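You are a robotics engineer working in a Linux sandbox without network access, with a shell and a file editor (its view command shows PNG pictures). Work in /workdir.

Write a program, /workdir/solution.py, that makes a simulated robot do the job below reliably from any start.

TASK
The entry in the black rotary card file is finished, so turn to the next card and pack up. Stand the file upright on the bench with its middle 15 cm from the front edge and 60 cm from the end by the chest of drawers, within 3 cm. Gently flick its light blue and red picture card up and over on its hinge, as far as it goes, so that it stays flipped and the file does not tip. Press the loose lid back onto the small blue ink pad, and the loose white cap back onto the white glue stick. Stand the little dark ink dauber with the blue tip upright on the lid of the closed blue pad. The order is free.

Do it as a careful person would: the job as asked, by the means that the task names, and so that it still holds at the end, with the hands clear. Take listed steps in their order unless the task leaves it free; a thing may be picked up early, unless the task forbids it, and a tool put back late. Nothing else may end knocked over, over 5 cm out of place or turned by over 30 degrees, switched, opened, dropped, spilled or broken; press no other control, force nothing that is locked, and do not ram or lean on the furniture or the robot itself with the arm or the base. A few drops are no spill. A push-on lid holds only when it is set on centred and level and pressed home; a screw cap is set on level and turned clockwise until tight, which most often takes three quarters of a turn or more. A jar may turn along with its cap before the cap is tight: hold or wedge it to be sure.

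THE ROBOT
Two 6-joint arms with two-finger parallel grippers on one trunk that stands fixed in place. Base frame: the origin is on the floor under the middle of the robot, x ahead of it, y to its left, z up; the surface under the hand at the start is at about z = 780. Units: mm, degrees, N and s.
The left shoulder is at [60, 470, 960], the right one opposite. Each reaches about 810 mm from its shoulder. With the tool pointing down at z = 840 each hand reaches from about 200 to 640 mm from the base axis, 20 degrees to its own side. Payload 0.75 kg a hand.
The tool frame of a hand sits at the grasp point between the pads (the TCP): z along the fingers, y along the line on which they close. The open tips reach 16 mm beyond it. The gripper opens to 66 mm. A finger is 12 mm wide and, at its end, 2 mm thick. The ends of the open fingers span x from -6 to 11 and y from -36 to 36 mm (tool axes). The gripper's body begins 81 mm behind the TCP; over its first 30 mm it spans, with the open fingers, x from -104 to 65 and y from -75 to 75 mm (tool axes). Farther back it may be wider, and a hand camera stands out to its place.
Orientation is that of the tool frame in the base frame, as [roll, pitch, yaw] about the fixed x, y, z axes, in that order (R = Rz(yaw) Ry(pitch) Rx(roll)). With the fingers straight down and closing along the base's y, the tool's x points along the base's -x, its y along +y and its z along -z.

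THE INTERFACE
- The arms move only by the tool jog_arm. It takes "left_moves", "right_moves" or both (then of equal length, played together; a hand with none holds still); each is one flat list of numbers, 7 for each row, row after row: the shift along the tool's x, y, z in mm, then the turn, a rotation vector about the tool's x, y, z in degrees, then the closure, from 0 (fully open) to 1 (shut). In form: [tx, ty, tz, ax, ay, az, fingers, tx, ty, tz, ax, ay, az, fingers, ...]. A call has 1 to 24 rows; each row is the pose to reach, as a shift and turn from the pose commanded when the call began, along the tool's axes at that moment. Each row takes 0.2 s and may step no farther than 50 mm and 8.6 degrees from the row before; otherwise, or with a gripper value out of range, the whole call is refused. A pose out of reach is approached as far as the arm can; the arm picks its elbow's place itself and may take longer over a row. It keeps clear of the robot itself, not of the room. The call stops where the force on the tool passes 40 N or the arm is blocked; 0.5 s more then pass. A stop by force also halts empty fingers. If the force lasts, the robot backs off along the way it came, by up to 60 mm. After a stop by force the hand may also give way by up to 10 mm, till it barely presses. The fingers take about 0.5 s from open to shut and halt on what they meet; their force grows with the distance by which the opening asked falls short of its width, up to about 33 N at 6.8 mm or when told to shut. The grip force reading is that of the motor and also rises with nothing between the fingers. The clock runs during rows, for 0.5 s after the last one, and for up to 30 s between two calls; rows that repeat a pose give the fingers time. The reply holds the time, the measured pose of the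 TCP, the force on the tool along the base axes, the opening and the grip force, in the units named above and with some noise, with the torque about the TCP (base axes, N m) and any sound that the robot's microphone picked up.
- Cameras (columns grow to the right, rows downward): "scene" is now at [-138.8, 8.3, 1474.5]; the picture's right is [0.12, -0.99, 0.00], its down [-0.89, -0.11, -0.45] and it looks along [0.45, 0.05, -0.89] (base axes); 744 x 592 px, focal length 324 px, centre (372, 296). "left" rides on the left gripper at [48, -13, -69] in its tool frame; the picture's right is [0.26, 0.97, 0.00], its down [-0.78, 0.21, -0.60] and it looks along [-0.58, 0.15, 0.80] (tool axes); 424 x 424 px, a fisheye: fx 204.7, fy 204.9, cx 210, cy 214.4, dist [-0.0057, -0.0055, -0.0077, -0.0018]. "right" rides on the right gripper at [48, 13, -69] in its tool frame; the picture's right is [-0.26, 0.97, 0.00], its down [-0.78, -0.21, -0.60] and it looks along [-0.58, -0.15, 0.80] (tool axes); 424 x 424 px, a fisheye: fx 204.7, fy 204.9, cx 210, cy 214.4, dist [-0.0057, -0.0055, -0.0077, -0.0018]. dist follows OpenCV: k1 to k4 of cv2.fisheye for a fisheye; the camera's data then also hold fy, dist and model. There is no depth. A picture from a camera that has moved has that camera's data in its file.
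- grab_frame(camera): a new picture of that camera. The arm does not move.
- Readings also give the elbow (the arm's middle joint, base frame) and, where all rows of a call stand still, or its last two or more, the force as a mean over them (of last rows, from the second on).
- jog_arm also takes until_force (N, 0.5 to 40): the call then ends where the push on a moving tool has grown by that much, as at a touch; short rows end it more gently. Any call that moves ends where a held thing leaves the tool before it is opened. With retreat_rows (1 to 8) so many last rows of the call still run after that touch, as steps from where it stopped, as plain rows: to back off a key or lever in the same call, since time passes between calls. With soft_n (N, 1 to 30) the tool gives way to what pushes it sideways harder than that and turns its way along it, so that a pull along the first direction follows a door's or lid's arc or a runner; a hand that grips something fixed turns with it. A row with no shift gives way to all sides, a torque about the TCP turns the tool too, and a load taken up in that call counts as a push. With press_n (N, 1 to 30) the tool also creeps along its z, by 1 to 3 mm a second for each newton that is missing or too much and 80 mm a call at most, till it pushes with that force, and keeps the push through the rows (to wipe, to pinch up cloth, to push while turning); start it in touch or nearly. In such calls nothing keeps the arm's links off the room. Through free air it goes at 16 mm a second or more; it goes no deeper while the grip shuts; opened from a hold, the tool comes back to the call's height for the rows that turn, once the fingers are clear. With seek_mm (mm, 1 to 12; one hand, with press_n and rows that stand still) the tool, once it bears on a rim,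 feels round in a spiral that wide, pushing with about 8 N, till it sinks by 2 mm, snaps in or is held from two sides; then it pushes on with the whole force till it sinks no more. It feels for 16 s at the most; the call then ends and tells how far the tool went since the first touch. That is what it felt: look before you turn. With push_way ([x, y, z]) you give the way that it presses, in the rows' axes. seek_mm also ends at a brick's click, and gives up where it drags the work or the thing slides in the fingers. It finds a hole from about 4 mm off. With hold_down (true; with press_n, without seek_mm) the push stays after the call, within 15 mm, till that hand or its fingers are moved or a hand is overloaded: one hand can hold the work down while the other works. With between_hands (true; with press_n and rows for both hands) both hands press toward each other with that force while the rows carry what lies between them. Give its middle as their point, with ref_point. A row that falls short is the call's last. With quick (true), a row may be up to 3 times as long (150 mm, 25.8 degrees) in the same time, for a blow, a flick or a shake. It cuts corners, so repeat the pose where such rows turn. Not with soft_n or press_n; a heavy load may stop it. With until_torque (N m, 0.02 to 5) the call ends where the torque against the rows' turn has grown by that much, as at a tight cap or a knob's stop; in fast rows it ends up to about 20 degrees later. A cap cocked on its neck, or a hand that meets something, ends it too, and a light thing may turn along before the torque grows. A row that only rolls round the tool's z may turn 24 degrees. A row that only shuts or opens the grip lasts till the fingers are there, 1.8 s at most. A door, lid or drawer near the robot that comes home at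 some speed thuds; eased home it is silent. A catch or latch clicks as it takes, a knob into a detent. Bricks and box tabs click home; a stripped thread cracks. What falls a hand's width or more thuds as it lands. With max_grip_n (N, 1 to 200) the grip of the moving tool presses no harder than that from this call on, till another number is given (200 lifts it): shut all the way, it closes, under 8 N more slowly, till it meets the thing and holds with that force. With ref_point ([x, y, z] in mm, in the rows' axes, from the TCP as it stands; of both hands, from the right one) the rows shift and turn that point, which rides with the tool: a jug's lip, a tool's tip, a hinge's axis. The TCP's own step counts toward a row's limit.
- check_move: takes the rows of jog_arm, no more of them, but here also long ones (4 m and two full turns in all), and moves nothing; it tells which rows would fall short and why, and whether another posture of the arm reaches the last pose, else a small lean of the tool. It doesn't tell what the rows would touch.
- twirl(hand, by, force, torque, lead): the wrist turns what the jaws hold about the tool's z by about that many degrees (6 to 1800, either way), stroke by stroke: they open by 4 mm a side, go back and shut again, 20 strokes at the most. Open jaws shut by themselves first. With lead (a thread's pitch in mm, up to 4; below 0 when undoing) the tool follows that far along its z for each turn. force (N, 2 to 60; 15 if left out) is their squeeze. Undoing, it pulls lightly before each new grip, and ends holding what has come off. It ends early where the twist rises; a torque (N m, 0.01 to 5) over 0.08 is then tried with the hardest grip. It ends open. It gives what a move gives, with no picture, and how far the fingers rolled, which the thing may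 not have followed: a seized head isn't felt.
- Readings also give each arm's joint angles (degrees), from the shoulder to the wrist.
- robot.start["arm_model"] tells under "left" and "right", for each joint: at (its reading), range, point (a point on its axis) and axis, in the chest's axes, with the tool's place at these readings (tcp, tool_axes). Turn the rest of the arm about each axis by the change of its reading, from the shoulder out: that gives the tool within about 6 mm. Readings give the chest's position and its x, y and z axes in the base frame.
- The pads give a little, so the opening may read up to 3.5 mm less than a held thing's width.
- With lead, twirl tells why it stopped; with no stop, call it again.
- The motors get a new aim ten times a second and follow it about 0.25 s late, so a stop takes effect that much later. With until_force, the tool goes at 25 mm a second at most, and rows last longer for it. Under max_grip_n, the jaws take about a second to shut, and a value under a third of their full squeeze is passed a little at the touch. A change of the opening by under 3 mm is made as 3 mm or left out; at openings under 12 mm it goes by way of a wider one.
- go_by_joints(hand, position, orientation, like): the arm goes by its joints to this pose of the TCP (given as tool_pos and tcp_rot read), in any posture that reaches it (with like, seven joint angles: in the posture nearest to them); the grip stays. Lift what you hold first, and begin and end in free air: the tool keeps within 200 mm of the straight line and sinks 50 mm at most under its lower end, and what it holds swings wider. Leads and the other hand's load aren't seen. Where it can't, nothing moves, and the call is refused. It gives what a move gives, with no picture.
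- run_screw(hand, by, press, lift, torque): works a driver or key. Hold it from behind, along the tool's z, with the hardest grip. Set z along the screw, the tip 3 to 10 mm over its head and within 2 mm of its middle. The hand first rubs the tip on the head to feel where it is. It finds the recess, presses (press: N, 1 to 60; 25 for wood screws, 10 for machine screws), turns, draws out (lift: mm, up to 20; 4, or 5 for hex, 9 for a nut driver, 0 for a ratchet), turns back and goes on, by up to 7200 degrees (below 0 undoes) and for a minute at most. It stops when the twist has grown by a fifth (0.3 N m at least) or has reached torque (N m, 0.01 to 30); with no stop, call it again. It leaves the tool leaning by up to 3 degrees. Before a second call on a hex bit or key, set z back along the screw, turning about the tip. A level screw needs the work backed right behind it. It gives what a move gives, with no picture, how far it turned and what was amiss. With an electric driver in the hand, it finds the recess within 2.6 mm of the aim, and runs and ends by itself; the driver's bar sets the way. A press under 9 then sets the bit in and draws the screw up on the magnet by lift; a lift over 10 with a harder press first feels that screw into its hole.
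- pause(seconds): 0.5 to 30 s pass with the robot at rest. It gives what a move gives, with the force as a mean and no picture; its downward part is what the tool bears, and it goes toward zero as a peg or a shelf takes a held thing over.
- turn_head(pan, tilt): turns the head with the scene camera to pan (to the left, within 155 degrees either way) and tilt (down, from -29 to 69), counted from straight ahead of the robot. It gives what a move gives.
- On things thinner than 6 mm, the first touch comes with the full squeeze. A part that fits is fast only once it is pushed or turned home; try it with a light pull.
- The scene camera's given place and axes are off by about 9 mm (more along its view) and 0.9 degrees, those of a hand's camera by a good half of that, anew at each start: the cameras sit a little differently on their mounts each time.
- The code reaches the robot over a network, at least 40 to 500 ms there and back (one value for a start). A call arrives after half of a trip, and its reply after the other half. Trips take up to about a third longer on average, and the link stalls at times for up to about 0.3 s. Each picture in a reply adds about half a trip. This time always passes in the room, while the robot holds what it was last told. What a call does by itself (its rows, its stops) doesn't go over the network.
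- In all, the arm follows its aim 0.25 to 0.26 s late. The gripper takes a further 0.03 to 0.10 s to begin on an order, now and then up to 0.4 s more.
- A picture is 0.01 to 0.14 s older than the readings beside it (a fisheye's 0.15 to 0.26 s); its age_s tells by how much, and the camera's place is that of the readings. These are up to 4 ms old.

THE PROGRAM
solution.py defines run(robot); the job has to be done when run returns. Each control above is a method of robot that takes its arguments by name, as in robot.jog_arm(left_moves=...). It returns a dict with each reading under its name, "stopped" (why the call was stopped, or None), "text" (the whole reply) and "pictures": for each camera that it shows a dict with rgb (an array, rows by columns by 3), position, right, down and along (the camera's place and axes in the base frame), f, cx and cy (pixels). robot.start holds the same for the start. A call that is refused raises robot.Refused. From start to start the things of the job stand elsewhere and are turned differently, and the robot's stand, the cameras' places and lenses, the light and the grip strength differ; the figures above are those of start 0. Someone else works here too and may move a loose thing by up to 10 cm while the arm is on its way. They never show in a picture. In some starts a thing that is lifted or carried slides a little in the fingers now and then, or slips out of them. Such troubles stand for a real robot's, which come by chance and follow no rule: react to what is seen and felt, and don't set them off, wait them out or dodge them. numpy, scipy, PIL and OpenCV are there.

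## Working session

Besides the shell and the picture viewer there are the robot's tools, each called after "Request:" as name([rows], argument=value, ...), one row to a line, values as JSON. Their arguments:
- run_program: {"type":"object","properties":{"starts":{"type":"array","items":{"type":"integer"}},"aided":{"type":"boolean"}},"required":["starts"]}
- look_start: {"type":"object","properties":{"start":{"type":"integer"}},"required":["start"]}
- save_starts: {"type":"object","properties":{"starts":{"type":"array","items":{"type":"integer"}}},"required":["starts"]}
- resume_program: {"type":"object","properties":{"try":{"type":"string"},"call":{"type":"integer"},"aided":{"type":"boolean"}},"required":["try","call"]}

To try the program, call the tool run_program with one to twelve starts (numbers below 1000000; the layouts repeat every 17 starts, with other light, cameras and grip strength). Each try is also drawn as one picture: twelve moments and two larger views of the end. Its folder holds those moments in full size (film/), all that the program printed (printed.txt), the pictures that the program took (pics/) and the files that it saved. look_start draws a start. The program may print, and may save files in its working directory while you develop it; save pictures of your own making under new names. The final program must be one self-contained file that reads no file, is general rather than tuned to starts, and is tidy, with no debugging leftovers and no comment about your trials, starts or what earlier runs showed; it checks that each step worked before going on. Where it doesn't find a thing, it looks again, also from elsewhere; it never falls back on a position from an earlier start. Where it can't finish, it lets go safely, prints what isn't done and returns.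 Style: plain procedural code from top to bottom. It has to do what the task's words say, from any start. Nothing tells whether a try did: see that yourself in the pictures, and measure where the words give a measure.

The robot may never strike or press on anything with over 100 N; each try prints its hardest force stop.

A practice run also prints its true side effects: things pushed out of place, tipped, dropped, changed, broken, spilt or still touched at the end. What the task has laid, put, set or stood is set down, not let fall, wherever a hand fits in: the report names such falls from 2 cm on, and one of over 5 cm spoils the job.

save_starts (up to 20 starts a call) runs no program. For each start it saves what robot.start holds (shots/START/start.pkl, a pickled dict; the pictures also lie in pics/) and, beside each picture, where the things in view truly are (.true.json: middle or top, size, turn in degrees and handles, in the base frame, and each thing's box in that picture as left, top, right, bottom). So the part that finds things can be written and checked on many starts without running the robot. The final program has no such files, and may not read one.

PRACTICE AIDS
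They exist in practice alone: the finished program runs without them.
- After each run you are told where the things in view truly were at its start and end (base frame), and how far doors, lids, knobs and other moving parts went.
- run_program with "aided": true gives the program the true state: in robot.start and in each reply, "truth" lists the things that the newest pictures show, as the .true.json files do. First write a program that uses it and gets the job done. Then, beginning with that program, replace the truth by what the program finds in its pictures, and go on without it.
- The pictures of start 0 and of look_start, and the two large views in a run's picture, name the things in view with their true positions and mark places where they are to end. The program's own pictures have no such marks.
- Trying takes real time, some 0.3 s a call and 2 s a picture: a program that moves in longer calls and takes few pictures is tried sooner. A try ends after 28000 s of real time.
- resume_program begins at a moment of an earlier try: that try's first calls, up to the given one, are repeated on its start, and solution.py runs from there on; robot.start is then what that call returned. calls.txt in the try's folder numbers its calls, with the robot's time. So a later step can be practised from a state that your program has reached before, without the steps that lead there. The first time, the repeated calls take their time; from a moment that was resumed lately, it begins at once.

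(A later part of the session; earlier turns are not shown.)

```bash
cd /workdir; ls; wc -l p/*.py; cat p/a_base.py p/b_cam.py
```

```text
__pycache__
a.txt
b.txt
dev.py
devrun.py
dv.py
eps.pkl
fitk.py
harness.py
kin.py
lay.pkl
mont.py
old
p
pics
runs
sfm.py
shots
solution.py
start0
t1.py
t10.py
t11.py
t12.py
t13.py
t14.py
t15.py
t16.py
t17.py
t18.py
t19.py
t2.py
t20.py
t21.py
t22.py
t23.py
t24.py
t25.py
t26.py
t27.py
t28.py
t29.py
t3.py
t30.py
t31.py
t32.py
t33.py
t34.py
t35.py
t36.py
t37.py
t38.py
t39.py
t4.py
t40.py
t41.py
t42.py
t43.py
t44.py
t45.py
t46.py
t47.py
t48.py
t49.py
t5.py
t50.py
t51.py
t52.py
t53.py
t54.py
t55.py
t56.py
t57.py
t58.py
t59.py
t6.py
t60.py
t61.py
t62.py
t7.py
t8.py
t9.py
v
xl.py
zoom.py
  259 p/a_base.py
  297 p/b_cam.py
  306 p/b_see.py
  144 p/c_plan.py
  106 p/d_survey.py
  226 p/e_hand.py
  259 p/f_jobs.py
 1597 total
import numpy as np
import cv2
from scipy.optimize import least_squares
from scipy.spatial.transform import Rotation

BENCH = 780.0
UP = np.array([0.0, 0.0, 1.0])
SIDE = {'left': 1, 'right': -1}
LOW = np.array([-170.0, -100, 14, -140, 16, -168])
HIGH = np.array([170.0, 68, 165, 140, 122, 168])
STIFFNESS = np.array([1200, 2250, 3500, 170, 650, 170.0])

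W = {}


class Trouble(Exception):
    """A step did not work out."""


def attempt(action, *arguments):
    """Do something; True if it worked."""
    try:
        action(*arguments)
    except (Trouble, W['robot'].Refused) as trouble:
        print('Setback:', trouble)
        return False
    return True


# ---------------------------------------------------------------- geometry

def turn(vector):
    return cv2.Rodrigues(np.radians(np.asarray(vector, float)))[0]


def rotvec(R):
    return Rotation.from_matrix(R).as_rotvec(degrees=True)


def rz(a):
    c, s = np.cos(np.radians(a)), np.sin(np.radians(a))
    return np.array([[c, -s, 0], [s, c, 0], [0, 0, 1.0]])


def ry(a):
    c, s = np.cos(np.radians(a)), np.sin(np.radians(a))
    return np.array([[c, 0, s], [0, 1.0, 0], [-s, 0, c]])


def heading(a):
    return rz(a)[:, 0]


def bearing(v):
    return np.degrees(np.arctan2(v[1], v[0]))


def wrap(a, period=360):
    return (a + period / 2) % period - period / 2


def norm(v):
    return np.linalg.norm(v, axis=-1)


def pointing(yaw, tilt=0):
    """Tool axes with the camera behind the fingers as seen along yaw, and the fingers leaning that way by tilt."""
    return rz(yaw) @ ry(180 - tilt)


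# ---------------------------------------------------------------- the arms

def forward(h, q):
    """TCP, tool axes, and each joint's axis and a point on it."""
    a = W[h]
    base = rz(q[0])
    elbow = a['shoulder'] + a['links'][0] * (base @ ry(q[1] + a['crank']))[:, 2]
    forearm = base @ ry(q[1] + q[2])
    wrist = elbow + a['links'][1] * forearm[:, 2]
    rolled = forearm @ rz(q[3])
    R = rolled @ ry(q[4]) @ rz(q[5])
    axes = np.array([UP, base[:, 1], base[:, 1], forearm[:, 2], rolled[:, 1], R[:, 2]])
    points = np.array([a['shoulder'], a['shoulder'], elbow, wrist, wrist, wrist])
    return wrist + a['links'][2] * R[:, 2], R, axes, points


def inverse(h, p, R):
    """Joint angles for a pose, or None where it is out of the range that is used here."""
    a = W[h]
    upper, fore, hand = a['links']
    w = p - hand * R[:, 2] - a['shoulder']
    r, d = np.hypot(w[0], w[1]), norm(w)
    if not 150 < d < upper + fore - 8:
        return None
    lean = np.arctan2(r, w[2]) - np.arccos((upper ** 2 + d * d - fore ** 2) / (2 * upper * d))
    slope = np.degrees(np.arctan2(r - upper * np.sin(lean), w[2] - upper * np.cos(lean)))
    lean = np.degrees(lean) - a['crank']
    M = (rz(bearing(w)) @ ry(slope)).T @ R
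    q = np.array([bearing(w), lean, slope - lean, bearing(M[:2, 2]),
                  np.degrees(np.arccos(np.clip(M[2, 2], -1, 1))), bearing([-M[2, 0], M[2, 1]])])
    return q if np.all(q > LOW) and np.all(q < HIGH) else None


def jacobian(p, axes, points):
    """Shift (mm) and turn (degrees) of a point on the tool for one degree of each joint."""
    return np.vstack([np.radians(np.cross(axes, p - points)).T, axes.T])


def take_readings(reply):
    W['reply'] = reply
    W['heard'] += str(reply.get('heard', ''))
    for h, s in SIDE.items():
        q = np.array(reply[h + '_joint angles'], float)[[0, 1, 3, 4, 5, 6]] * [-s, 1, 1, -s, 1, -s]
        p, R, axes, points = forward(h, q)
        read = Rotation.from_euler('xyz', reply[h + '_tcp_rot'], degrees=True).as_matrix()
        weight = np.repeat([0.4, 1.0], 3)
        J = jacobian(p, axes, points) * weight[:, None]
        miss = np.r_[reply[h + '_tool_pos'] - p, rotvec(read @ R.T)] * weight
        W[h]['q'] = q + np.linalg.solve(J.T @ J + np.eye(6), J.T @ miss)
        W[h]['width'] = float(reply[h + '_width'])


def set_up(robot):
    W.clear()
    W.update(robot=robot, things={}, heard='', tried=[], failed=[])
    for h, s in SIDE.items():
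        model = robot.start['arm_model'][h]
        at = np.array(model['point'], float) + robot.start['chest position']
        tcp = np.array(model['tcp'], float) + robot.start['chest position']
        upper = at[3] - at[1]
        W[h] = dict(
            shoulder=at[1], links=(norm(upper), norm(at[5] - at[3]), norm(tcp - at[5])),
            crank=np.degrees(np.arctan2(np.dot(np.cross(UP, upper), model['axis'][1]), upper[2])) - model['at'][1],
            error=np.zeros(13), grip=0.0, held=None, load=0.0, matches=[], tips=[],
            lag=np.zeros((6, 2)), lag_spread=np.array([np.diag([0.1, 0.06]) ** 2] * 6))
        p = np.array(robot.start[h + '_tool_pos'], float)
        R = Rotation.from_euler('xyz', robot.start[h + '_tcp_rot'], degrees=True).as_matrix()
        picture = robot.start['pictures'][h]
        W[h]['mount'] = (picture['position'] - p) @ R, R.T @ picture_axes(picture)
    take_readings(robot.start)


def tool(h, q=None):
    """True pose of the tool for joint readings, by the calibration so far."""
    a = W[h]
    p, R = forward(h, (a['q'] if q is None else q) + a['error'][:6])[:2]
    return p + a['error'][12] * UP, R


def joints_for(h, p, R):
    """Joint readings at which the tool truly has this pose, or None."""
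    q = inverse(h, p - W[h]['error'][12] * UP, R)
    return None if q is None else q - W[h]['error'][:6]


def lead(h, q, way):
    """How far the command must lie from a joint angle to bring the joint there, against weight, load and friction."""
    a = W[h]
    p, R, axes, points = forward(h, q)
    out = (np.array([points[2], points[3], p - 120 * R[:, 2]]) - points[0]) @ heading(q[0])
    moment = out @ [0.0074, 0.0034, 0.0059]
    sag = np.array([0, -0.22 - 0.2 * moment, -0.37, 0, -0.12, 0])
    band = np.array([0.09, 0.45 + 0.1 * moment, 0.33, 0.05, 0.12, 0.06])
    levers = np.degrees(jacobian(p + R @ a['held']['p'] if a['held'] else p, axes, points)[2])
    return sag + a['load'] * levers / STIFFNESS + a['lag'][:, 0] + way * (band + a['lag'][:, 1])


def send(h, commands, grips, **options):
    """Play joint commands as rows of jog_arm."""
    a = W[h]
    poses = []
    p0, R0 = a['command']
    for q, grip in zip(commands, grips):
        p, R = forward(h, q)[:2]
        w = rotvec(R0.T @ R)
        n = int(max(norm(p - p0) / 48, norm(w) / 8.3)) + 1
        poses += [(p0 + (p - p0) * k / n, R0 @ turn(w * k / n), grip) for k in range(1, n + 1)]
        p0, R0 = p, R
    for first in range(0, len(poses), 24):
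        p0, R0 = a['command']
        rows = [np.r_[(p - p0) @ R0, rotvec(R0.T @ R), grip] for p, R, grip in poses[first:first + 24]]
        reply = W['robot'].jog_arm(**{h + '_moves': np.ravel(rows).tolist()}, **options)
        take_readings(reply)
        *a['command'], a['grip'] = poses[first:first + 24][-1]
        if reply['stopped']:
            a['command'] = forward(h, a['q'])[:2]
            raise Trouble('the %s arm was stopped: %s' % (h, reply['stopped']))


def follow(h, path, grip=None, learn=True):
    """Move along joint readings, one for each row, with the friction made up for; then ease off so that nothing creeps."""
    a = W[h]
    before, last, way, commands = a['q'], a['q'], np.zeros(6), []
    idle = np.abs(np.array(path) - before).max(0) < 0.04
    for q in path:
        way = np.where(~idle & (np.abs(q - last) > 0.004), np.sign(q - last), way)
        commands.append(q + lead(h, q, way))
        last = q
    commands += commands[-1:] * 2 + [last + lead(h, last, way * [1, 0.3, 0.5, 1, 1, 1])]
    send(h, commands, [a['grip'] if grip is None else grip] * len(commands))
    travel = np.abs(a['q'] - before)
    for j in np.flatnonzero(~idle & learn):
        P, H = a['lag_spread'][j], np.array([1, way[j]])
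        P += np.diag([0.02 + 0.08 * min(travel.max() / 25, 1), 0.02]) ** 2
        gain = P @ H / (H @ P @ H + (0.16 + 0.15 * min(travel[j] / 15, 1)) ** 2)
        a['lag'][j] += gain * (last[j] - a['q'][j])
        P -= np.outer(gain, H @ P)
    a['lag'][:, 1] = np.clip(a['lag'][:, 1], [-0.05, -0.2, -0.15, -0.05, -0.1, -0.05], [0.1, 0.4, 0.3, 0.1, 0.15, 0.1])


def eased(n):
    """Fractions of a way, row by row, with a soft start and a softer end."""
    t = np.arange(1, n + 1) / n
    return t * t * (6 - 8 * t + 3 * t * t)


def straight(h, start, end, step, bulge=0):
    """Joint readings along a straight or evenly bowed way between two poses, or None where it cannot be followed."""
    (p0, R0), (p1, R1) = start, end
    least = wrap(bearing(R1[:, 1]) - bearing(R0[:, 1]))
    for spin in (least, least - 360 * np.sign(least))[:1 + (abs(least) > 45)]:
        w = rotvec(rz(-spin) @ R1 @ R0.T)
        n = int(1.8 * max((norm(p1 - p0) + 2 * norm(bulge * np.ones(3))) / step, (abs(spin) + norm(w)) / min(7, step / 3))) + 1
        path = [joints_for(h, p0 + (p1 - p0) * t + 4 * t * (1 - t) * bulge, rz(spin * t) @ turn(w * t) @ R0) for t in np.r_[0, eased(n)]]
        if all(q is not None for q in path) and np.abs(np.diff(path, axis=0)).max() < 25:
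            return path[1:]
    return None


def swing(h, q0, q1):
    """Joint readings along the way on which each joint turns evenly, or None where an end is out of reach."""
    if q0 is None or q1 is None:
        return None
    (p0, R0), (p1, R1) = tool(h, q0), tool(h, q1)
    n = int(1.8 * max(norm(p1 - p0) / 42, norm(rotvec(R1 @ R0.T)) / 7.5, np.abs(q1 - q0).max() / 9)) + 1
    return [q0 + (q1 - q0) * t for t in eased(n)]


def move(h, p, R=None, step=30, within=None, **options):
    """Go straight to a true pose; with within (mm), creep on till the tool is that near."""
    R = tool(h)[1] if R is None else R
    for _ in range(6):
        path = straight(h, tool(h), (p, R), step)
        if path is None:
            raise Trouble('the %s hand cannot reach %s' % (h, np.round(p)))
        follow(h, path, **options)
        at, axes = tool(h)
        if within is None or (norm(at - p) < within and norm(rotvec(axes @ R.T)) < 0.5 + within / 2):
            return


def anchor(h, q):
    """Go to joint readings by an absolute command, after which the commanded pose is known."""
    a = W[h]
    a['command'] = p, R = forward(h, q + lead(h, q, 0))[:2]
    s = SIDE[h]
    take_readings(W['robot'].go_by_joints(
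        hand=h, position=p.tolist(), orientation=Rotation.from_matrix(R).as_euler('xyz', degrees=True).tolist(),
        like=np.insert(q * [-s, 1, 1, -s, 1, -s], 2, 0).tolist()))


# ---------------------------------------------------------------- cameras

def picture_axes(picture):
    return Rotation.from_matrix(np.array([picture[k] for k in ('right', 'down', 'along')], float).T).as_matrix()


def as_view(h, picture):
    view = {k: picture[k] for k in ('rgb', 'f', 'cx', 'cy')}
    view.update(hand=h, fy=picture.get('fy', picture['f']), dist=picture.get('dist') if h in SIDE else None)
    if h in SIDE:
        a = W[h]
        p, R, axes, points = forward(h, a['q'])
        p = p + R @ a['mount'][0]
        moved = np.r_[picture['position'] - p, rotvec(picture_axes(picture) @ (R @ a['mount'][1]).T)]
        moved = np.linalg.lstsq(jacobian(p, axes, points), moved, rcond=1e-3)[0]
        view.update(q=a['q'] + 0.7 * moved, width=a['width'], slip=np.zeros(6))
        a['q'], a['view'] = a['q'] + moved, view
    else:
        view['pose'] = np.array(picture['position'], float), picture_axes(picture)
    return view


def seat(arm, error):
    """Place and axes of a hand's camera in the tool's frame."""
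    return arm['mount'][0] + error[:3], turn(error[3:]) @ arm['mount'][1]


def camera(view):
    """Place and axes of the camera when the picture was taken."""
    if 'pose' in view:
        return view['pose']
    a = W[view['hand']]
    p, R = tool(view['hand'], view['q'])
    at, axes = seat(a, a['error'][6:12])
    return p + R @ at + view['slip'][:3], turn(view['slip'][3:]) @ R @ axes


def bent(view, angle):
    k, t = view['dist'], angle * angle
    return angle * (1 + t * (k[0] + t * (k[1] + t * (k[2] + t * k[3]))))


def pixels(view, d):
    """Pixels of directions given in the camera's axes."""
    if view['dist'] is None:
        scale = 1 / np.maximum(d[..., 2], 1e-3)
    else:
        r = np.hypot(d[..., 0], d[..., 1]) + 1e-6
        scale = bent(view, np.minimum(np.arctan2(r, d[..., 2]), 1.35)) / r
    return np.stack([view['cx'] + view['f'] * d[..., 0] * scale, view['cy'] + view['fy'] * d[..., 1] * scale], -1)


def project(view, points, pose=None):
    p, R = camera(view) if pose is None else pose
    return pixels(view, (points - p) @ R)


def rays(view, u):
    """Directions of pixels in the camera's axes."""
    x = (np.asarray(u, float) - [view['cx'], view['cy']]) / [view['f'], view['fy']]
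    r = norm(x)[..., None] + 1e-9
    table = np.linspace(0, 1.35, 200)
    angle = np.arctan(r) if view['dist'] is None else np.interp(r, bent(view, table), table)
    return np.concatenate([x / r * np.sin(angle), np.cos(angle)], -1)


def sample(image, u, outside=0):
    flat = np.asarray(u, np.float32).reshape(-1, u.shape[-2], 2)
    got = cv2.remap(image, flat, None, cv2.INTER_LINEAR, borderValue=[outside] * 4)
    return got.reshape(u.shape[:-1] + image.shape[2:])


def blur(image, sigma):
    return cv2.GaussianBlur(image, (0, 0), sigma)


def grid(box, step, z):
    x, y = np.meshgrid(np.arange(box[0], box[1], step), np.arange(box[2], box[3], step), indexing='ij')
    return np.stack([x, y, np.full(x.shape, z)], -1).astype(np.float32)


def in_lens(view):
    rows, columns = view['rgb'].shape[:2]
    mask = np.full((rows, columns), view['dist'] is None, np.uint8)
    return cv2.circle(mask, (int(view['cx']), int(view['cy'])), min(rows, columns) // 2 - 4, 1, -1) > 0


def wood_mask(view):
    rgb = blur(view['rgb'].astype(np.float32), 0.8) + 2
    red, yellow = np.log(rgb[..., 0] / rgb[..., 1]), np.log(rgb[..., 1] / rgb[..., 2])
    likely = (yellow > 0.25) & (rgb[..., 0] > 70) & (red > 0.05)
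    if likely.sum() < 500:
        return np.zeros(red.shape, np.uint8)
    mask = ((np.abs(red - np.median(red[likely])) < 0.25) & (yellow > 0.6 * np.median(yellow[likely]))
            & (rgb[..., 0] > 0.3 * np.median(rgb[likely, 0])) & in_lens(view))
    return cv2.erode(mask.astype(np.uint8), np.ones((5, 5), np.uint8))


# ---------------------------------------------------------------- calibration of a hand and its camera

ERROR_SPREAD = np.array([0.3, 1, 1, 3, 2, 4, 4, 4, 4, 0.6, 0.6, 0.6, 3])


def grain(view, box):
    """The bench's grain as seen from above at 1 mm a pixel, and where it is seen well."""
    if 'wood' not in view:
        view['wood'] = wood_mask(view)
    p, R = camera(view)
    d = grid(box, 1, BENCH) - p.astype(np.float32)
    u = pixels(view, d @ R.astype(np.float32))
    rgb = view['rgb'].astype(np.float32)
    shade = sample(np.log(rgb[..., 1] + 0.5 * rgb[..., 2] + 8), u)
    good = sample(view['wood'].astype(np.float32), u) * ((d * d).sum(-1) < -d[..., 2] * view['f'] * 2.8)
    near = blur(good, 1.1)
    band = blur(shade * good, 1.1) / (near + 1e-4) - blur(shade * good, 4) / (blur(good, 4) + 1e-4)
    good = near > 0.97
    limit = 5 * np.median(np.abs(band[good])) if good.any() else 1
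    return np.clip(band * good / limit, -1, 1).astype(np.float32), good


def match_grain(one, two, reach):
    """Rays of two views that meet the same bit of grain, each pair with its weight in the bench's plane."""
    spots = np.array([camera(v)[0] for v in (one, two)])
    span = 1.9 * (spots[:, 2] - BENCH)
    free = W['free']
    box = [max(free[0], *(spots[:, 0] - span)), min(free[1], *(spots[:, 0] + span)),
           max(free[2], *(spots[:, 1] - span)), min(free[3], *(spots[:, 1] + span))]
    size, found = 32, []
    if min(box[1] - box[0], box[3] - box[2]) < size + 2 * reach + 4:
        return None
    (A, good_a), (B, good_b) = grain(one, box), grain(two, box)
    far = np.hypot(*np.mgrid[-reach:reach + 1, -reach:reach + 1]) / reach
    for i in range(reach, A.shape[0] - size - reach, 24):
        for j in range(reach, A.shape[1] - size - reach, 24):
            here = np.s_[i:i + size, j:j + size]
            if good_a[here].mean() < 0.8 or good_b[here].mean() < 0.8:
                continue
            score = cv2.matchTemplate(B[i - reach:i + size + reach, j - reach:j + size + reach], A[here], cv2.TM_CCOEFF_NORMED)
            di, dj = np.array(np.unravel_index(np.argmax(score - 0.1 * far ** 2), score.shape)) - reach
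            if score[di + reach, dj + reach] < 0.6:
                continue
            there = np.s_[i + di:i + di + size, j + dj:j + dj + size]
            both = good_a[here] & good_b[there]
            a, b = A[here] / A[here][both].std(), B[there] / B[there][both].std()
            ga, gb = np.array(np.gradient(a))[:, both], np.array(np.gradient(b))[:, both]
            value, ways = np.linalg.eigh((ga @ gb.T + gb @ ga.T) / 2)
            value = np.where(value > 0.12 * value[1], value, 0)
            rest = (a - b)[both]
            shift = np.clip(ways.T @ (ga + gb) @ rest / 2 / (value + 1e-3) * (value > 0), -1, 1)
            spread = np.sqrt(0.2 ** 2 + 40 * rest.var() / (np.maximum(value, 0) + 1e-3))
            middle = np.array([box[0] + i, box[2] + j]) + np.argwhere(both).mean(0)
            found.append((np.r_[middle, BENCH], np.r_[middle + [di, dj] + ways @ shift, BENCH], ways.T / spread[:, None]))
    if len(found) < 6:
        return None
    first, second, weight = map(np.array, zip(*found))
    return one, two, (first - spots[0]) @ camera(one)[1], (second - spots[1]) @ camera(two)[1], weight


def on_bench(pose, directions):
    """Where a camera's rays meet the bench, and how that changes with a shift and a turn of the camera."""
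    p, R = pose
    d = directions @ R.T
    d *= (BENCH - p[2]) / d[:, 2:]
    shift = np.concatenate([np.tile(np.eye(3), (len(d), 1, 1)), np.radians(np.cross(d[:, None], np.eye(3)))], 2)
    return (p + d)[:, :2], shift[:, :2] - (d[:, :2] / d[:, 2:])[..., None] * shift[:, 2:]


def fit_errors(h, scales):
    """Fit the arm's joint offsets and the camera's seat to the matched grain and the fingers' outline."""
    a = W[h]
    views = list({id(v): v for match in a['matches'] for v in match[:2]}.values())
    spread = np.r_[ERROR_SPREAD, np.tile(np.repeat([0.2, 0.04], 3), len(views))]
    for scale in scales:
        state = np.r_[a['error'], np.ravel([v['slip'] for v in views])]
        H, b, poses, moves = np.diag(spread ** -2), -state / spread ** 2, {}, {}
        for i, v in enumerate(views):
            _, R, axes, points = forward(h, v['q'] + a['error'][:6])
            poses[id(v)], M = camera(v), np.zeros((6, len(state)))
            M[:, :6] = jacobian(poses[id(v)][0], axes, points)
            M[:3, 6:9] = M[3:, 9:12] = R
            M[2, 12] = 1
            M[:, 13 + 6 * i:19 + 6 * i] = np.eye(6)
            moves[id(v)] = M
        for one, two, first, second, weight in a['matches']:
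            (x, dx), (y, dy) = on_bench(poses[id(one)], first), on_bench(poses[id(two)], second)
            miss, J = np.einsum('nij,nj->ni', weight, x - y), weight @ np.concatenate([dx, -dy], 2)
            trust = 0.5 / (1 + (norm(miss) / scale) ** 2) ** (1 if scale > 4 else 2)
            M = np.vstack([moves[id(one)], moves[id(two)]])
            H += M.T @ np.einsum('n,nia,nib->ab', trust, J, J) @ M
            b -= M.T @ np.einsum('n,nia,ni->a', trust, J, miss)
        if a['tips']:
            found, firmness = a['tips']
            H[6:12, 6:12] += firmness
            b[6:12] += firmness @ (found - a['error'][6:12])
        state += np.linalg.solve(H, b)
        a['error'] = state[:13]
        for v, slip in zip(views, state[13:].reshape(-1, 6)):
            v['slip'] = slip
    a['doubt'] = np.linalg.inv(H)[:13, :13]


# ---------------------------------------------------------------- fitting outlines to pictures

def find_edges(image, u, normals, reach, clear=None):
    """How far from each pixel, along its normal, the image rises (a colour image: changes) most steeply, and how steeply."""
    steps = np.arange(-reach - 1.5, reach + 1.6, 0.5)
    line = u[:, None] + steps[:, None] * normals[:, None]
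    along = normals[:, None, ::-1] * [1, -1]
    profile = np.mean([sample(image, line + k * along, np.nan) for k in (-1, 0, 1)], 0)
    rise = np.nan_to_num(profile[:, 4:] + profile[:, 3:-1] - profile[:, 1:-3] - profile[:, :-4]) / 2
    if image.ndim == 3:
        rise = norm(rise)
    if clear is not None:
        rise *= sample(clear, line)[:, 2:-2] > 0.99
    peak = np.where((rise[:, 1:-1] >= rise[:, :-2]) & (rise[:, 1:-1] > rise[:, 2:]) & (rise[:, :-2] * rise[:, 2:] != 0), rise[:, 1:-1], 0)
    best = np.argmax(peak * (1 - 0.6 * (steps[3:-3] / reach) ** 2), 1)
    before, top, after = (rise[np.arange(len(u)), best + k] for k in range(3))
    return steps[best + 3] + 0.25 * (before - after) / np.minimum(before - 2 * top + after, -1e-6), peak[np.arange(len(u)), best]


def fit_outline(x, spread, outline, pictures, reaches, tolerance=1.0):
    """Move a model's parameters x till its edges lie on those of the pictures.

    outline(x, picture) gives the edge points as pixels, and for each a pixel a little way toward the side where
    picture['image'] should be higher. Returns x, its information matrix, and the share of points that found their edge.
    """
    x = np.array(x, float)
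    start, spread, swell = x.copy(), np.r_[spread, 0.3], 0.0
    for reach in reaches:
        found = []
        for picture in pictures:
            u, normals, used = outline(x, picture, None)
            offset, rise = find_edges(picture['image'], u, normals, reach, picture.get('clear'))
            visible = np.ones(len(u), bool) if 'clear' not in picture else sample(picture['clear'], u)[...] > 0.99
            strength = np.clip(rise / picture['rise'], 0, 1) ** 2 * (rise > 0.25 * picture['rise'])
            found.append((picture, used, normals, u + offset[:, None] * normals, strength, visible))

        def misses(x):
            return np.concatenate([((outline(x, p, used)[0] - u) * n).sum(1) for p, used, n, u, _, _ in found])

        strength, visible = (np.concatenate([f[k] for f in found]) for k in (4, 5))
        miss = misses(x)
        J = np.column_stack([(misses(x + 0.05 * e) - miss) / 0.05 for e in np.eye(len(x))] + [np.ones(len(miss))])
        miss, step, off = miss + swell, np.zeros(len(spread)), np.r_[x - start, swell]
        for scale in np.geomspace(reach / 1.5, max(0.5, reach / 6), 6):
            weight = strength / (1 + ((miss + J @ step) / scale) ** 2) ** 2
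            H = J.T @ (J * weight[:, None])
            step = -np.linalg.solve(H + np.diag(spread ** -2), J.T @ (weight * miss) + off / spread ** 2)
        x, swell = x + step[:-1], swell + step[-1]
    fits = (np.abs(miss + J @ step) < tolerance) & (strength > 0.1)
    return x, np.linalg.inv(np.linalg.inv(H + np.diag(spread ** -2))[:-1, :-1]), fits.sum() / max(visible.sum(), 0.3 * len(fits))


def edge_pixels(view, pose, points, tangents):
    """Pixels of edge points, and normals that point to the left of the tangents as the camera sees them."""
    u = project(view, points, pose)
    t = project(view, points + 0.1 * tangents, pose) - u
    return u, t[:, ::-1] * [1, -1] / (norm(t)[:, None] + 1e-9)


def line_points(a, b, n):
    a, b = np.array(a, float), np.array(b, float)
    return np.linspace(a, b, n), np.tile((b - a) / norm(b - a), (n, 1))


def finger_edges(width):
    """The straight edges that bound the fingers as the hand's camera sees them, in the tool's frame."""
    y, parts = width / 2 + 0.25, []
    for s in (-1, 1):
        for a, b, n in (([15.9, y + 19.6, -23.7], [8.25, y + 2.9, 14.3], 14), ([6.4, y, 16.3], [-0.5, y, 16.3], 6),
                        ([-2.7, y + 0.2, 14.3], [-20.0, y + 5.0, -33.7], 16)):
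            points, tangents = line_points(np.multiply(a, [1, s, 1]), np.multiply(b, [1, s, 1]), n)
            parts.append((points, -s * tangents))
    return [np.vstack(part) for part in zip(*parts)]


def find_fingers(h, views):
    """Seat of the camera from the outline of the open fingers."""
    a = W[h]
    image = np.percentile([v['rgb'][..., 0] for v in views], 75, axis=0).astype(np.float32)
    edges = finger_edges(views[0]['width'])

    def outline(x, picture, used):
        return *edge_pixels(views[0], seat(a, x), *edges), None

    best = None
    for shift in np.vstack([np.zeros(3), 6 * np.eye(3), -6 * np.eye(3)]):
        fit = fit_outline(np.r_[shift, 0, 0, 0], [20, 20, 20, 3, 3, 3], outline, [dict(image=image, rise=25)], (22, 14, 8, 4, 2))
        if best is None or fit[2] > best[2]:
            best = fit
        if best[2] > 0.9:
            break
    if best[2] > 0.7:
        a['tips'] = best[0], best[1] * 9
    return best[2] > 0.7
```

```bash
cd /workdir; cat p/b_see.py p/c_plan.py
```

```text
# ---------------------------------------------------------------- what the pictures show

WOOD, PALE, BLUE, RED, DARK, DEEP, NAVY = range(7)


def ramp(x, low, high):
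    return np.clip((x - low) / (high - low), 0, 1)


def finger_sections(width, depths):
    """Corners of both fingers' cross sections at these distances from the tips: [finger, section, corner, xyz]."""
    d = np.array(depths, float)[:, None]
    x = np.array([-2, -2, 7.9, 7.9]) + d * [-0.36, -0.36, 0.2, 0.2]
    y = width / 2 + np.array([0, 2, 2, 0]) + d * [0.1, 0.44, 0.44, 0.1]
    return np.array([np.stack([x, s * y, 16.3 - d + 0 * x], -1) for s in (-1, 1)])


def cover(mask, u):
    cv2.fillConvexPoly(mask, cv2.convexHull(np.round(u).reshape(-1, 2).astype(np.int32)), 0)


def unhidden(view):
    """Pixels that are inside the lens's circle and not hidden by the fingers or what they hold."""
    mask = in_lens(view).astype(np.uint8)
    if view['hand'] in SIDE:
        a = W[view['hand']]
        sections = finger_sections(view['width'], np.linspace(0, 90, 10))
        sections[:, 4:, 1:3, 0] += 12
        for finger in project(view, sections, seat(a, a['error'][6:12])):
            for k in range(len(finger) - 1):
                cover(mask, finger[k:k + 2])
        if view.get('held'):
            cover(mask, project(view, corners_of(view['held']), seat(a, a['error'][6:12])))
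    return cv2.erode(mask, np.ones((7, 7), np.uint8)).astype(np.float32)


def read_colours(view):
    """Each pixel's colour against that of the wood around it, and its share in the colours that tell the things apart."""
    if 'shares' not in view:
        level = np.log(blur(view['rgb'].astype(np.float32), 0.6) + 4)
        wood = wood_mask(view) > 0
        usual = around = np.median(level[wood] if wood.any() else level.reshape(-1, 3), 0)
        for sigma in (40, 16):
            r, g, b = np.moveaxis(level - around, 2, 0)
            like = (wood & (np.abs(b - r) < 0.25) & (np.abs(g) < 0.6)).astype(np.float32)
            around = (blur(level * like[..., None], sigma) + 0.02 * around) / (blur(like, sigma)[..., None] + 0.02)
        r, g, b = np.moveaxis(level - around, 2, 0)
        dark, blue, cool = ramp(np.minimum(-g, 0.95 - b), 0.55, 0.85), ramp(b - r, 0.9, 1.3), ramp(b - r, 0.15, 0.35)
        red = ramp(r - g, 0.08, 0.22)
        lit = np.stack([(1 - cool) * (1 - red), cool * (1 - blue), blue, red], -1) * (1 - dark[..., None])
        deep = np.maximum(dark, blue * ramp(-g, 0.25, 0.5))
        view['shares'] = np.dstack([lit, dark, deep, deep * blue]).astype(np.float32)
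        view['level'], view['clear'] = level - usual, unhidden(view)
    return view['shares']


def from_above(views, points):
    """Mean colour shares of points in the room, nearer views counting more, and how well each point is seen."""
    total, seen = 0, 0
    for view in views:
        shares = read_colours(view)
        p, R = camera(view)
        d = points - p.astype(np.float32)
        u = pixels(view, d @ R.astype(np.float32))
        far = norm(d)
        weight = sample(view['clear'], u) * ramp(-d[..., 2] / far, 0.4, 0.7) * (view['f'] / far) ** 2
        total = total + np.stack([sample(shares[..., k], u) for k in range(7)], -1) * weight[..., None]
        seen = seen + weight
    return total / (seen[..., None] + 1e-6), seen


def bench_edges(views):
    """The bench's front edge and its right end, each as the bearing of its inward normal and its offset along that."""
    points = grid([120, 640, -800, 800], 2, BENCH)
    steps = np.zeros((2,) + points.shape[:2])
    for view in views:
        wood = read_colours(view)[..., WOOD]
        p, R = camera(view)
        u = project(view, points)
        light, clear = sample(view['level'][..., 1], u), sample(view['clear'], u) * (norm(points - p) < 2 * (p[2] - BENCH))
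        wood = sample(wood * ramp(view['level'][..., 1], -0.8, -0.5), u)
        for k in (0, 1):
            rise = ramp(np.roll(light, -1, k) - np.roll(light, 1, k), 0.05, 0.45)
            steps[k] += rise * np.roll(wood, -3, k) * np.roll(clear, -4, k) * np.roll(clear, 4, k)
    edges = []
    for k, part in enumerate((points[..., 0] < 450, points[..., 1] < -250)):
        part = part & (steps[k] > 0)
        best = 0, 0, 0
        for angle in 90 * k + np.arange(-10, 10, 0.1):
            votes = np.histogram(points[part] @ heading(angle), 2000, (-1000, 1000), weights=steps[k][part])[0]
            votes = np.convolve(votes, [1, 2, 3, 2, 1], 'same') / 4.5
            best = max(best, (votes.max(), angle, votes.argmax() - 999.5))
        edges.append(best)
    return edges


# colour, height, inner and outer radius, share from which it counts, share that is usual
PATTERNS = {
    'file': ((RED, 67, 0, 9, 0.1, 0.5), (BLUE, 67, 18, 42, 0.03, 0.1), (DARK, 60, 35, 65, 0.1, 0.25)),
    'flipped': ((RED, 71, 0, 9, 0.1, 0.5), (BLUE, 71, 18, 42, 0.03, 0.1), (DARK, 60, 25, 55, 0.08, 0.2)),
    'stick': ((PALE, 103, 0, 11, 0.3, 0.8), (PALE, 80, 0, 11, 0.3, 0.8), (PALE, 55, 0, 11, 0.2, 0.7), (-PALE, 103, 22, 30, 0.3, 0.75)),
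    'capped': ((PALE, 120, 0, 14, 0.3, 0.8), (PALE, 90, 0, 12, 0.3, 0.8), (PALE, 55, 0, 11, 0.2, 0.7), (-PALE, 120, 24, 32, 0.3, 0.75)),
    'cap': ((PALE, 34, 0, 14, 0.4, 0.9), (PALE, 17, 0, 12, 0.4, 0.9), (-PALE, 25, 25, 32, 0.4, 0.85), (WOOD, 25, 25, 32, 0.2, 0.6)),
    'pad': ((BLUE, 13, 0, 12, 0.6, 0.95), (-BLUE, 13, 25, 32, 0.6, 0.95), (PALE, 8, 15, 27, 0.05, 0.2), (WOOD, 5, 33, 40, 0.2, 0.6)),
    'lid': ((BLUE, 11, 0, 13, 0.2, 0.55), (-BLUE, 11, 26, 32, 0.6, 0.95), (PALE, 11, 15, 27, 0.05, 0.2), (WOOD, 5, 33, 40, 0.2, 0.6)),
    'dauber': ((DEEP, 24, 0, 6, 0.3, 0.85), (DEEP, 12, 0, 6, 0.3, 0.85), (NAVY, 26, 0, 6, 0.05, 0.4), (-DEEP, 18, 18, 26, 0.6, 0.95))}


def pattern_map(kind, views, box, floor=BENCH, step=2.5):
    """How well the colours about each point of a box fit a thing that stands there."""
    margin, score, layers = 70, 1, {}
    box = np.add(box, [-margin, margin, -margin, margin])
    for colour, z, inner, outer, least, usual in PATTERNS[kind]:
        if z not in layers:
            layers[z] = from_above(views, grid(box, step, floor + z))
        shares, seen = layers[z]
        n = int(outer / step) + 1
        radius = np.hypot(*np.mgrid[-n:n + 1, -n:n + 1]) * step
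        ring = ((radius >= inner) & (radius <= outer)).astype(np.float32)
        seen = ramp(seen, 0, 0.05)
        known = cv2.filter2D(seen, -1, ring / ring.sum())
        share = cv2.filter2D(shares[..., abs(colour)] * seen, -1, ring / ring.sum()) / np.maximum(known, 1e-3)
        share = 1 - share if colour < 0 else share
        score = score * ramp(known, 0.3, 0.6) * ramp(share, least, usual) * (0.9 + 0.1 * share)
    n = int(margin / step)
    return score[n:-n, n:-n], grid(box, step, floor)[n:-n, n:-n]


# ---------------------------------------------------------------- the things' shapes

def rings(*sizes):
    """Level circles, each given by radius and height."""
    return np.array([np.r_[r * heading(a)[:2], z] for r, z in sizes for a in range(0, 360, 10)])


def block(length, width, heights, corner=1.0):
    """Level rectangles with rounded corners."""
    return np.array([[np.sign(c) * (length / 2 - corner) + corner * c, np.sign(s) * (width / 2 - corner) + corner * s, z]
                     for z in heights for c, s, _ in map(heading, np.arange(15, 360, 30))])


def knob(side):
    return rings((20.4, side * 46.2), (20.4, side * 56.7))[:, ::-1] + AXLE


def patch(x0, x1, r0, r1):
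    """A rectangle on the picture card, along the axle and out from it."""
    return np.array([[x, -r, 0] for x in (x0, x1) for r in (r0, r1)])


AXLE = np.array([0, 0, 60.0])

# weights of the red, green and blue levels, and the step that is usual at an edge
COOLER, BLUER, PALER, DARKER, REDDER = (
    ((-1, 0, 1), 0.2), ((-1, 0, 1), 0.6), ((0, 0, 1), 0.2), ((-0.5, -0.5, 0), 0.65), ((1, -1, 0), 0.25))

# convex parts of each thing: how it stands out from what lies around it, its corners, and whether it is on the hinge
FELT = block(35.7, 22.7, [9.5, 12.4], 0.3)
KNOBS = (DARKER, knob(1), 0), (DARKER, knob(-1), 0)
SHAPES = {
    'lid': ((BLUER, block(36.9, 25.6, [10.3], 2.5), 0), (COOLER, block(46.4, 33.3, [0, 10.3]), 0)),
    'pad': ((BLUER, FELT, 0), (COOLER, np.vstack([FELT, block(46, 33, [0, 6.8])]), 0)),
    'cap': ((PALER, rings((15.6, 33.3)), 0), (COOLER, rings((15.6, 33.3), (15.6, 0)), 0)),
    'stick': ((PALER, rings((10.7, 105.6)), 0), (COOLER, rings((10.7, 105.6), (12.4, 100), (15.4, 85), (15, 0)), 0)),
    'capped': ((COOLER, rings((15.6, 121.8), (15.6, 88.5), (15, 0)), 0),),
    'dauber': ((DARKER, rings((8.2, 24.6), (8.2, 19), (7.3, 0)), 0),),
    'file': (*KNOBS, (REDDER, patch(0, 33, 25, 49.7), 1), (BLUER, patch(-32.8, 0, 27.7, 49.7), 1)),
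    'flipped': (*KNOBS, (REDDER, patch(0, 33, 9.5, 33.5), 1), (BLUER, patch(-32.8, 0, 9.5, 31.5), 1))}

# points of each thing and the colour that shows there
PAINT = {
    'lid': ((BLUE, block(31, 20, [10.3], 3)), (PALE, block(42, 29.5, [10.3], 9))),
    'pad': ((BLUE, block(30, 17, [12.4], 3)), (PALE, block(42, 29, [7], 9))),
    'cap': ((PALE, rings((5, 33.5), (12, 33.5))),),
    'stick': ((PALE, rings((7, 105.6), (7, 80), (7, 50))),),
    'capped': ((PALE, rings((11, 121.8), (7, 80), (7, 50))),),
    'dauber': ((DEEP, rings((4, 24), (4, 12))),),
    'file': ((RED, block(27, 18, [68], 6) + [16.5, -36.5, 0]), (BLUE, block(27, 16, [68], 6) + [-16.5, -38, 0]), (DARK, block(106, 20, [62], 5))),
    'flipped': ((RED, block(27, 15, [71], 6) + [16.5, 19.5, 0]), (BLUE, block(27, 13, [70], 6) + [-16.5, 18.5, 0]), (DARK, block(106, 20, [62], 5)))}

# the turn after which a thing looks the same again, the point that its pattern is centred on, and the card's lift
TURNS = {'file': 360, 'flipped': 360, 'lid': 180, 'pad': 180}
SPOTS = {'file': (16, -37, 0), 'flipped': (16, 19, 0)}
LIFTS = {'file': 12.3, 'flipped': 150.3}


def colour_image(view, weights):
    read_colours(view)
    return view['level'] @ np.array(weights, np.float32)


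def moved(thing, x):
    """The thing shifted by x[:3], turned by x[3:6], and its card lifted by x[6]."""
    return dict(thing, p=thing['p'] + x[:3], R=turn(x[3:6]) @ thing['R'], lift=thing['lift'] + x[6])


def placed(thing, points, hinged=0):
    if hinged:
        points = points @ turn([-thing['lift'], 0, 0]).T + AXLE
    return thing['p'] + points @ thing['R'].T


def contour(corners, u):
    """Points along the outline of corners that show at the pixels u, and the outline's direction at each."""
    hull = cv2.convexHull(u.astype(np.float32), clockwise=False, returnPoints=False).ravel()
    a, b = corners[hull], corners[np.roll(hull, -1)]
    length = np.r_[0, np.cumsum(norm(u[np.roll(hull, -1)] - u[hull]) + 1e-6)]
    n = int(np.clip(length[-1] / 3, 12, 90))
    at = (np.arange(n) + 0.5) / n * length[-1]
    k = np.searchsorted(length, at) - 1
    way = (b - a)[k]
    return a[k] + way * ((at - length[k]) / np.diff(length)[k])[:, None], way / (norm(way)[:, None] + 1e-9)


def fit_thing(thing, views, spread, reach, any_edge=False):
    """The thing moved till its outline, sought within reach (mm), fits the views; share tells how much of it was found."""
    scale = max(view['f'] / norm(camera(view)[0] - corners_of(thing).mean(0)) for view in views)
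    reaches = np.round(np.geomspace(max(3, reach * scale), max(2, 1.3 * scale), 5))
    pictures = [dict(view=view, pose=camera(view), image=colour_image(view, np.eye(3) if any_edge else weights),
                     rise=0.35 if any_edge else rise, clear=view['clear'], part=part)
                for view in views for (weights, rise), *part in SHAPES[thing['kind']]]

    def outline(x, picture, used):
        now, (corners, hinged), view, pose = moved(thing, x), picture['part'], picture['view'], picture['pose']
        points, ways = used or contour(corners, project(view, placed(now, corners, hinged), pose))
        at = placed(now, points, hinged)
        u, normals = edge_pixels(view, pose, at, placed(now, points + ways, hinged) - at)
        return u, -normals, (points, ways)

    x, _, share = fit_outline(np.zeros(7), spread, outline, pictures, reaches, max(1, 0.7 * scale))
    return dict(moved(thing, x), share=share)


def standing(kind, at, yaw=0, floor=BENCH):
    return dict(kind=kind, p=np.r_[at[:2], floor], R=rz(yaw), lift=LIFTS.get(kind, 0), floor=floor)


def corners_of(thing):
    return np.vstack([placed(thing, corners, hinged) for _, corners, hinged in SHAPES[thing['kind']]])


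def best_views(thing, views, most=3):
    """The views that show the thing largest, from above and unhidden."""
    corners, rated = corners_of(thing), []
    for view in views:
        read_colours(view)
        d = camera(view)[0] - corners.mean(0)
        clear = sample(view['clear'], project(view, corners)).mean()
        if clear > 0.6 and d[2] > 0.45 * norm(d):
            rated.append((clear ** 2 * view['f'] * d[2] / (d @ d), view))
    rated.sort(key=lambda r: -r[0])
    return [view for rate, view in rated[:most] if rate > 0.5 * rated[0][0]]


def paint_fit(things, views):
    """How well a thing's colours show at each of several poses."""
    fits = []
    for colour, points in PAINT[things[0]['kind']]:
        shares, seen = from_above(views, np.array([placed(thing, points) for thing in things], np.float32))
        fits.append(shares[..., colour].sum(1) / np.maximum((seen > 0).sum(1), 0.6 * len(points)))
    return np.mean(fits, 0)


def first_guess(kind, at, floor, views):
    """The pose near a point of its pattern at which the thing's colours fit best."""
    spot = SPOTS.get(kind, (0, 0, 0))
    tried = np.array([[*at[:2], yaw] for yaw in range(0, TURNS.get(kind, 1), 10)])
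    for spans in ([], [8, 8, 20], [3, 3, 8]) if kind in TURNS else ([],):
        if spans:
            tried = best + (np.array(list(np.ndindex(5, 5, 5))) / 2 - 1) * spans
        fits = paint_fit([standing(kind, [x, y, 0] - rz(yaw) @ spot, yaw, floor) for x, y, yaw in tried], views)
        best = tried[fits > fits.max() - 0.02].mean(0) if spans else tried[fits.argmax()]
    return standing(kind, [*best[:2], 0] - rz(best[2]) @ spot, best[2], floor)


def lettering(thing, view):
    """How much the blue face of the lid or pad is broken up by white letters."""
    points = placed(thing, grid([-13, 13.1, -7, 7.1], 1, 11))
    return np.diff(np.percentile(sample(colour_image(view, BLUER[0]), project(view, points)), [10, 85]))[0]


ON_BENCH = [10, 10, 0.8, 0.01, 0.01, 6, 3]


def search(kind, views, box, floor=BENCH, tries=6):
    """The best fit of a thing that stands within a box, or None."""
    score, points = pattern_map(kind, views, box, floor)
    score, best = blur(score.astype(np.float32), 1), None
    for _ in range(tries):
        at = points[np.unravel_index(score.argmax(), score.shape)]
        if score.max() < 0.2:
            break
        score[norm(points - at) < 20] = 0
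        thing = first_guess(kind, at, floor, views)
        use = best_views(thing, views)
        if use:
            thing = fit_thing(thing, use, ON_BENCH, 8)
            thing['rate'] = thing['share'] * paint_fit([thing], use)[0]
            thing['letters'] = lettering(thing, use[0])
            if kind in ('lid', 'pad') and (thing['letters'] > 0.4) != (kind == 'lid'):
                continue
            if best is None or thing['rate'] > best['rate']:
                best = thing
    return best


# ---------------------------------------------------------------- keeping clear

BODY = np.vstack([grid([-104, 66, -75, 76], 18.75, -81).reshape(-1, 3),
                  block(170, 150, [-111, -160], 1) - [20, 0, 0], block(40, 60, [-60], 12) + [55, 0, 0]])

# upright boxes with round corners: half sizes without the corner, the corner's radius, and the height
SOLIDS = {'file': (42, 42, 15, 86), 'flipped': (42, 42, 15, 86), 'stick': (0, 0, 16, 106), 'capped': (0, 0, 16, 122),
          'cap': (0, 0, 16, 34), 'dauber': (0, 0, 8, 25), 'pad': (22, 15.5, 1, 13), 'lid': (22, 15.5, 1, 11)}


def in_room(pose, held):
    """A thing that is given in the tool's frame, in the room's."""
    return dict(held, p=pose[0] + pose[1] @ held['p'], R=pose[1] @ held['R'])


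def in_hand(pose, thing):
    return dict(thing, p=(thing['p'] - pose[0]) @ pose[1], R=pose[1].T @ thing['R'])


def tool_for(thing, held):
    """Pose of the tool that brings what it holds to the pose of thing."""
    R = thing['R'] @ held['R'].T
    return thing['p'] - R @ held['p'], R


def yaw_of(thing):
    return bearing(thing['R'][:, 0])


def raised(pose, height):
    return pose[0] + height * UP, pose[1]


def hand_points(width, held=None):
    """Points on the gripper's body, its fingers and what they hold, in the tool's frame."""
    parts = [BODY, finger_sections(width, [0, 6, 12, 20, 30, 42, 55, 70, 85]).reshape(-1, 3)]
    if held:
        x, y, radius, height = SOLIDS[held['kind']]
        outline = block(2 * (x + radius), 2 * (y + radius), [0, height], radius)
        parts += [placed(held, outline + (np.roll(outline, 1, 0) - outline) * t) for t in (0, 0.25, 0.5, 0.75)]
    return np.vstack(parts)


def gaps(pose, points, ignore=()):
    """How far points of the hand stay from the bench, how far its body does, and how far they stay from each thing."""
    points = pose[0] + points @ pose[1].T
    found = [points[:, 2].min() - BENCH, points[:len(BODY), 2].min() - BENCH]
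    for name, thing in W['things'].items():
        if name not in ignore:
            x, y, radius, height = SOLIDS[thing['kind']]
            d = (points - thing['p']) @ thing['R']
            side = np.maximum(np.abs(d[:, :2]) - [x, y], 0)
            side, top = np.hypot(side[:, 0], side[:, 1]) - radius, d[:, 2] - height
            found.append((np.hypot(np.maximum(side, 0), np.maximum(top, 0)) + np.minimum(np.maximum(side, top), 0)).min())
    return np.array(found)


def stretch(h, pose):
    """Distance of the wrist from the shoulder."""
    return norm(pose[0] - W[h]['links'][2] * pose[1][:, 2] - W[h]['shoulder'])


def strain(h, pose):
    """How awkward a pose is: friction reads as force where the arm is stretched, and the wrist has its limits."""
    reach = stretch(h, pose)
    q = joints_for(h, *pose) if reach < 584 else None
    if q is None or np.minimum(q + W[h]['error'][:6] - LOW, HIGH - q - W[h]['error'][:6]).min() < 2.5:
        return np.inf
    over = np.array([reach - 510, 34 - q[4], q[4] - 108, abs(q[5]) - 145, abs(q[3])]) / [35, 8, 8, 12, 70]
    return (np.maximum(over, 0) ** 2).sum()


def pose_cost(h, pose, points, ignore=()):
    """How awkward a pose is, and how near it brings the hand to other things."""
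    cost = strain(h, pose)
    if np.isfinite(cost):
        room = gaps(pose, points, ignore)[1:].min()
        cost += (max(0, 25 - room) / 8) ** 2 if room > 4 else np.inf
    return cost


def misgiving(h, pose):
    """How much a pose is like those with which a step has failed."""
    return sum(5 * max(0, 1 - norm(rotvec(pose[1] @ R.T)) / 40) for hand, p, R in W['failed'] if hand == h and norm(p - pose[0]) < 40)


def route(h, start, end, points, step=40, ignore=(), highest=190):
    """Legs of joint readings between two poses on which the hand and its load stay clear, as low as can be; or None."""
    ends = np.array([gaps(pose, points, ignore) for pose in (start, end)])
    least, farthest = np.minimum(20, 0.7 * ends.min(0) - 2), max(572, stretch(h, start) + 3, stretch(h, end) + 3)

    def clear(path):
        poses = (tool(h, q) for q in path or ())
        return path and all(stretch(h, pose) < farthest and (gaps(pose, points, ignore) > least).all() for pose in poses)

    def way_out(pose, rise, aside):
        inward = -heading(bearing(pose[0] - W[h]['shoulder']))
        for back in (0, 0.3, 0.6, 1):
            top = pose[0] + rise * (UP + back * inward) + aside, pose[1]
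            if norm(top[0] - pose[0]) == 0 or (np.isfinite(strain(h, top)) and clear(straight(h, pose, top, step))):
                return top
        return None

    across, none = heading(bearing(end[0] - start[0]) + 90), np.zeros(3)
    asides = [far * heading(way) for far in (50, 100) for way in range(0, 360, 45)]
    detours = [(none, none)] + [(aside, none) for aside in asides] + [(none, aside) for aside in asides]
    heights = [0] + [height for height in (25, 50, 80, 115, 150, 190) if ends[:, 0].min() < height <= highest]
    options = sorted(((height, detour) for height in heights for detour in detours), key=lambda o: o[0] + 1.2 * norm(sum(o[1])))
    for height, detour in options:
        a, b = (way_out(pose, max(0, height - low), aside) for pose, low, aside in zip((start, end), ends[:, 0], detour))
        for bow in (0, 50, -50, 100, -100, None) if a and b else ():
            path = swing(h, joints_for(h, *a), joints_for(h, *b)) if bow is None else straight(h, a, b, step, bow * across)
            if clear(path):
                return [leg for leg in (norm(a[0] - start[0]) and straight(h, start, a, step), path,
                                        norm(b[0] - end[0]) and straight(h, b, end, step)) if leg]
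    return None


def travel(h, pose, grip=None, step=40):
    """Take the hand to a pose by a clear way."""
    a = W[h]
    width = max(a['width'], 0 if grip is None else 66 * (1 - grip))
    way = h, tool(h), pose, hand_points(width, a['held']), step
    legs = (a['held'] and route(*way, highest=25)) or route(*way)
    if legs is None:
        raise Trouble('no clear way for the %s hand to %s' % (h, np.round(pose[0])))
    for leg in legs:
        follow(h, leg, grip)


def parking(h):
    return np.array([300, 450 * SIDE[h], BENCH + 300]), pointing(0)


def park(h):
    if norm(tool(h)[0] - parking(h)[0]) > 40:
        travel(h, parking(h))


def use(h):
    """Get the other hand out of the way."""
    park('left' if h == 'right' else 'right')
```

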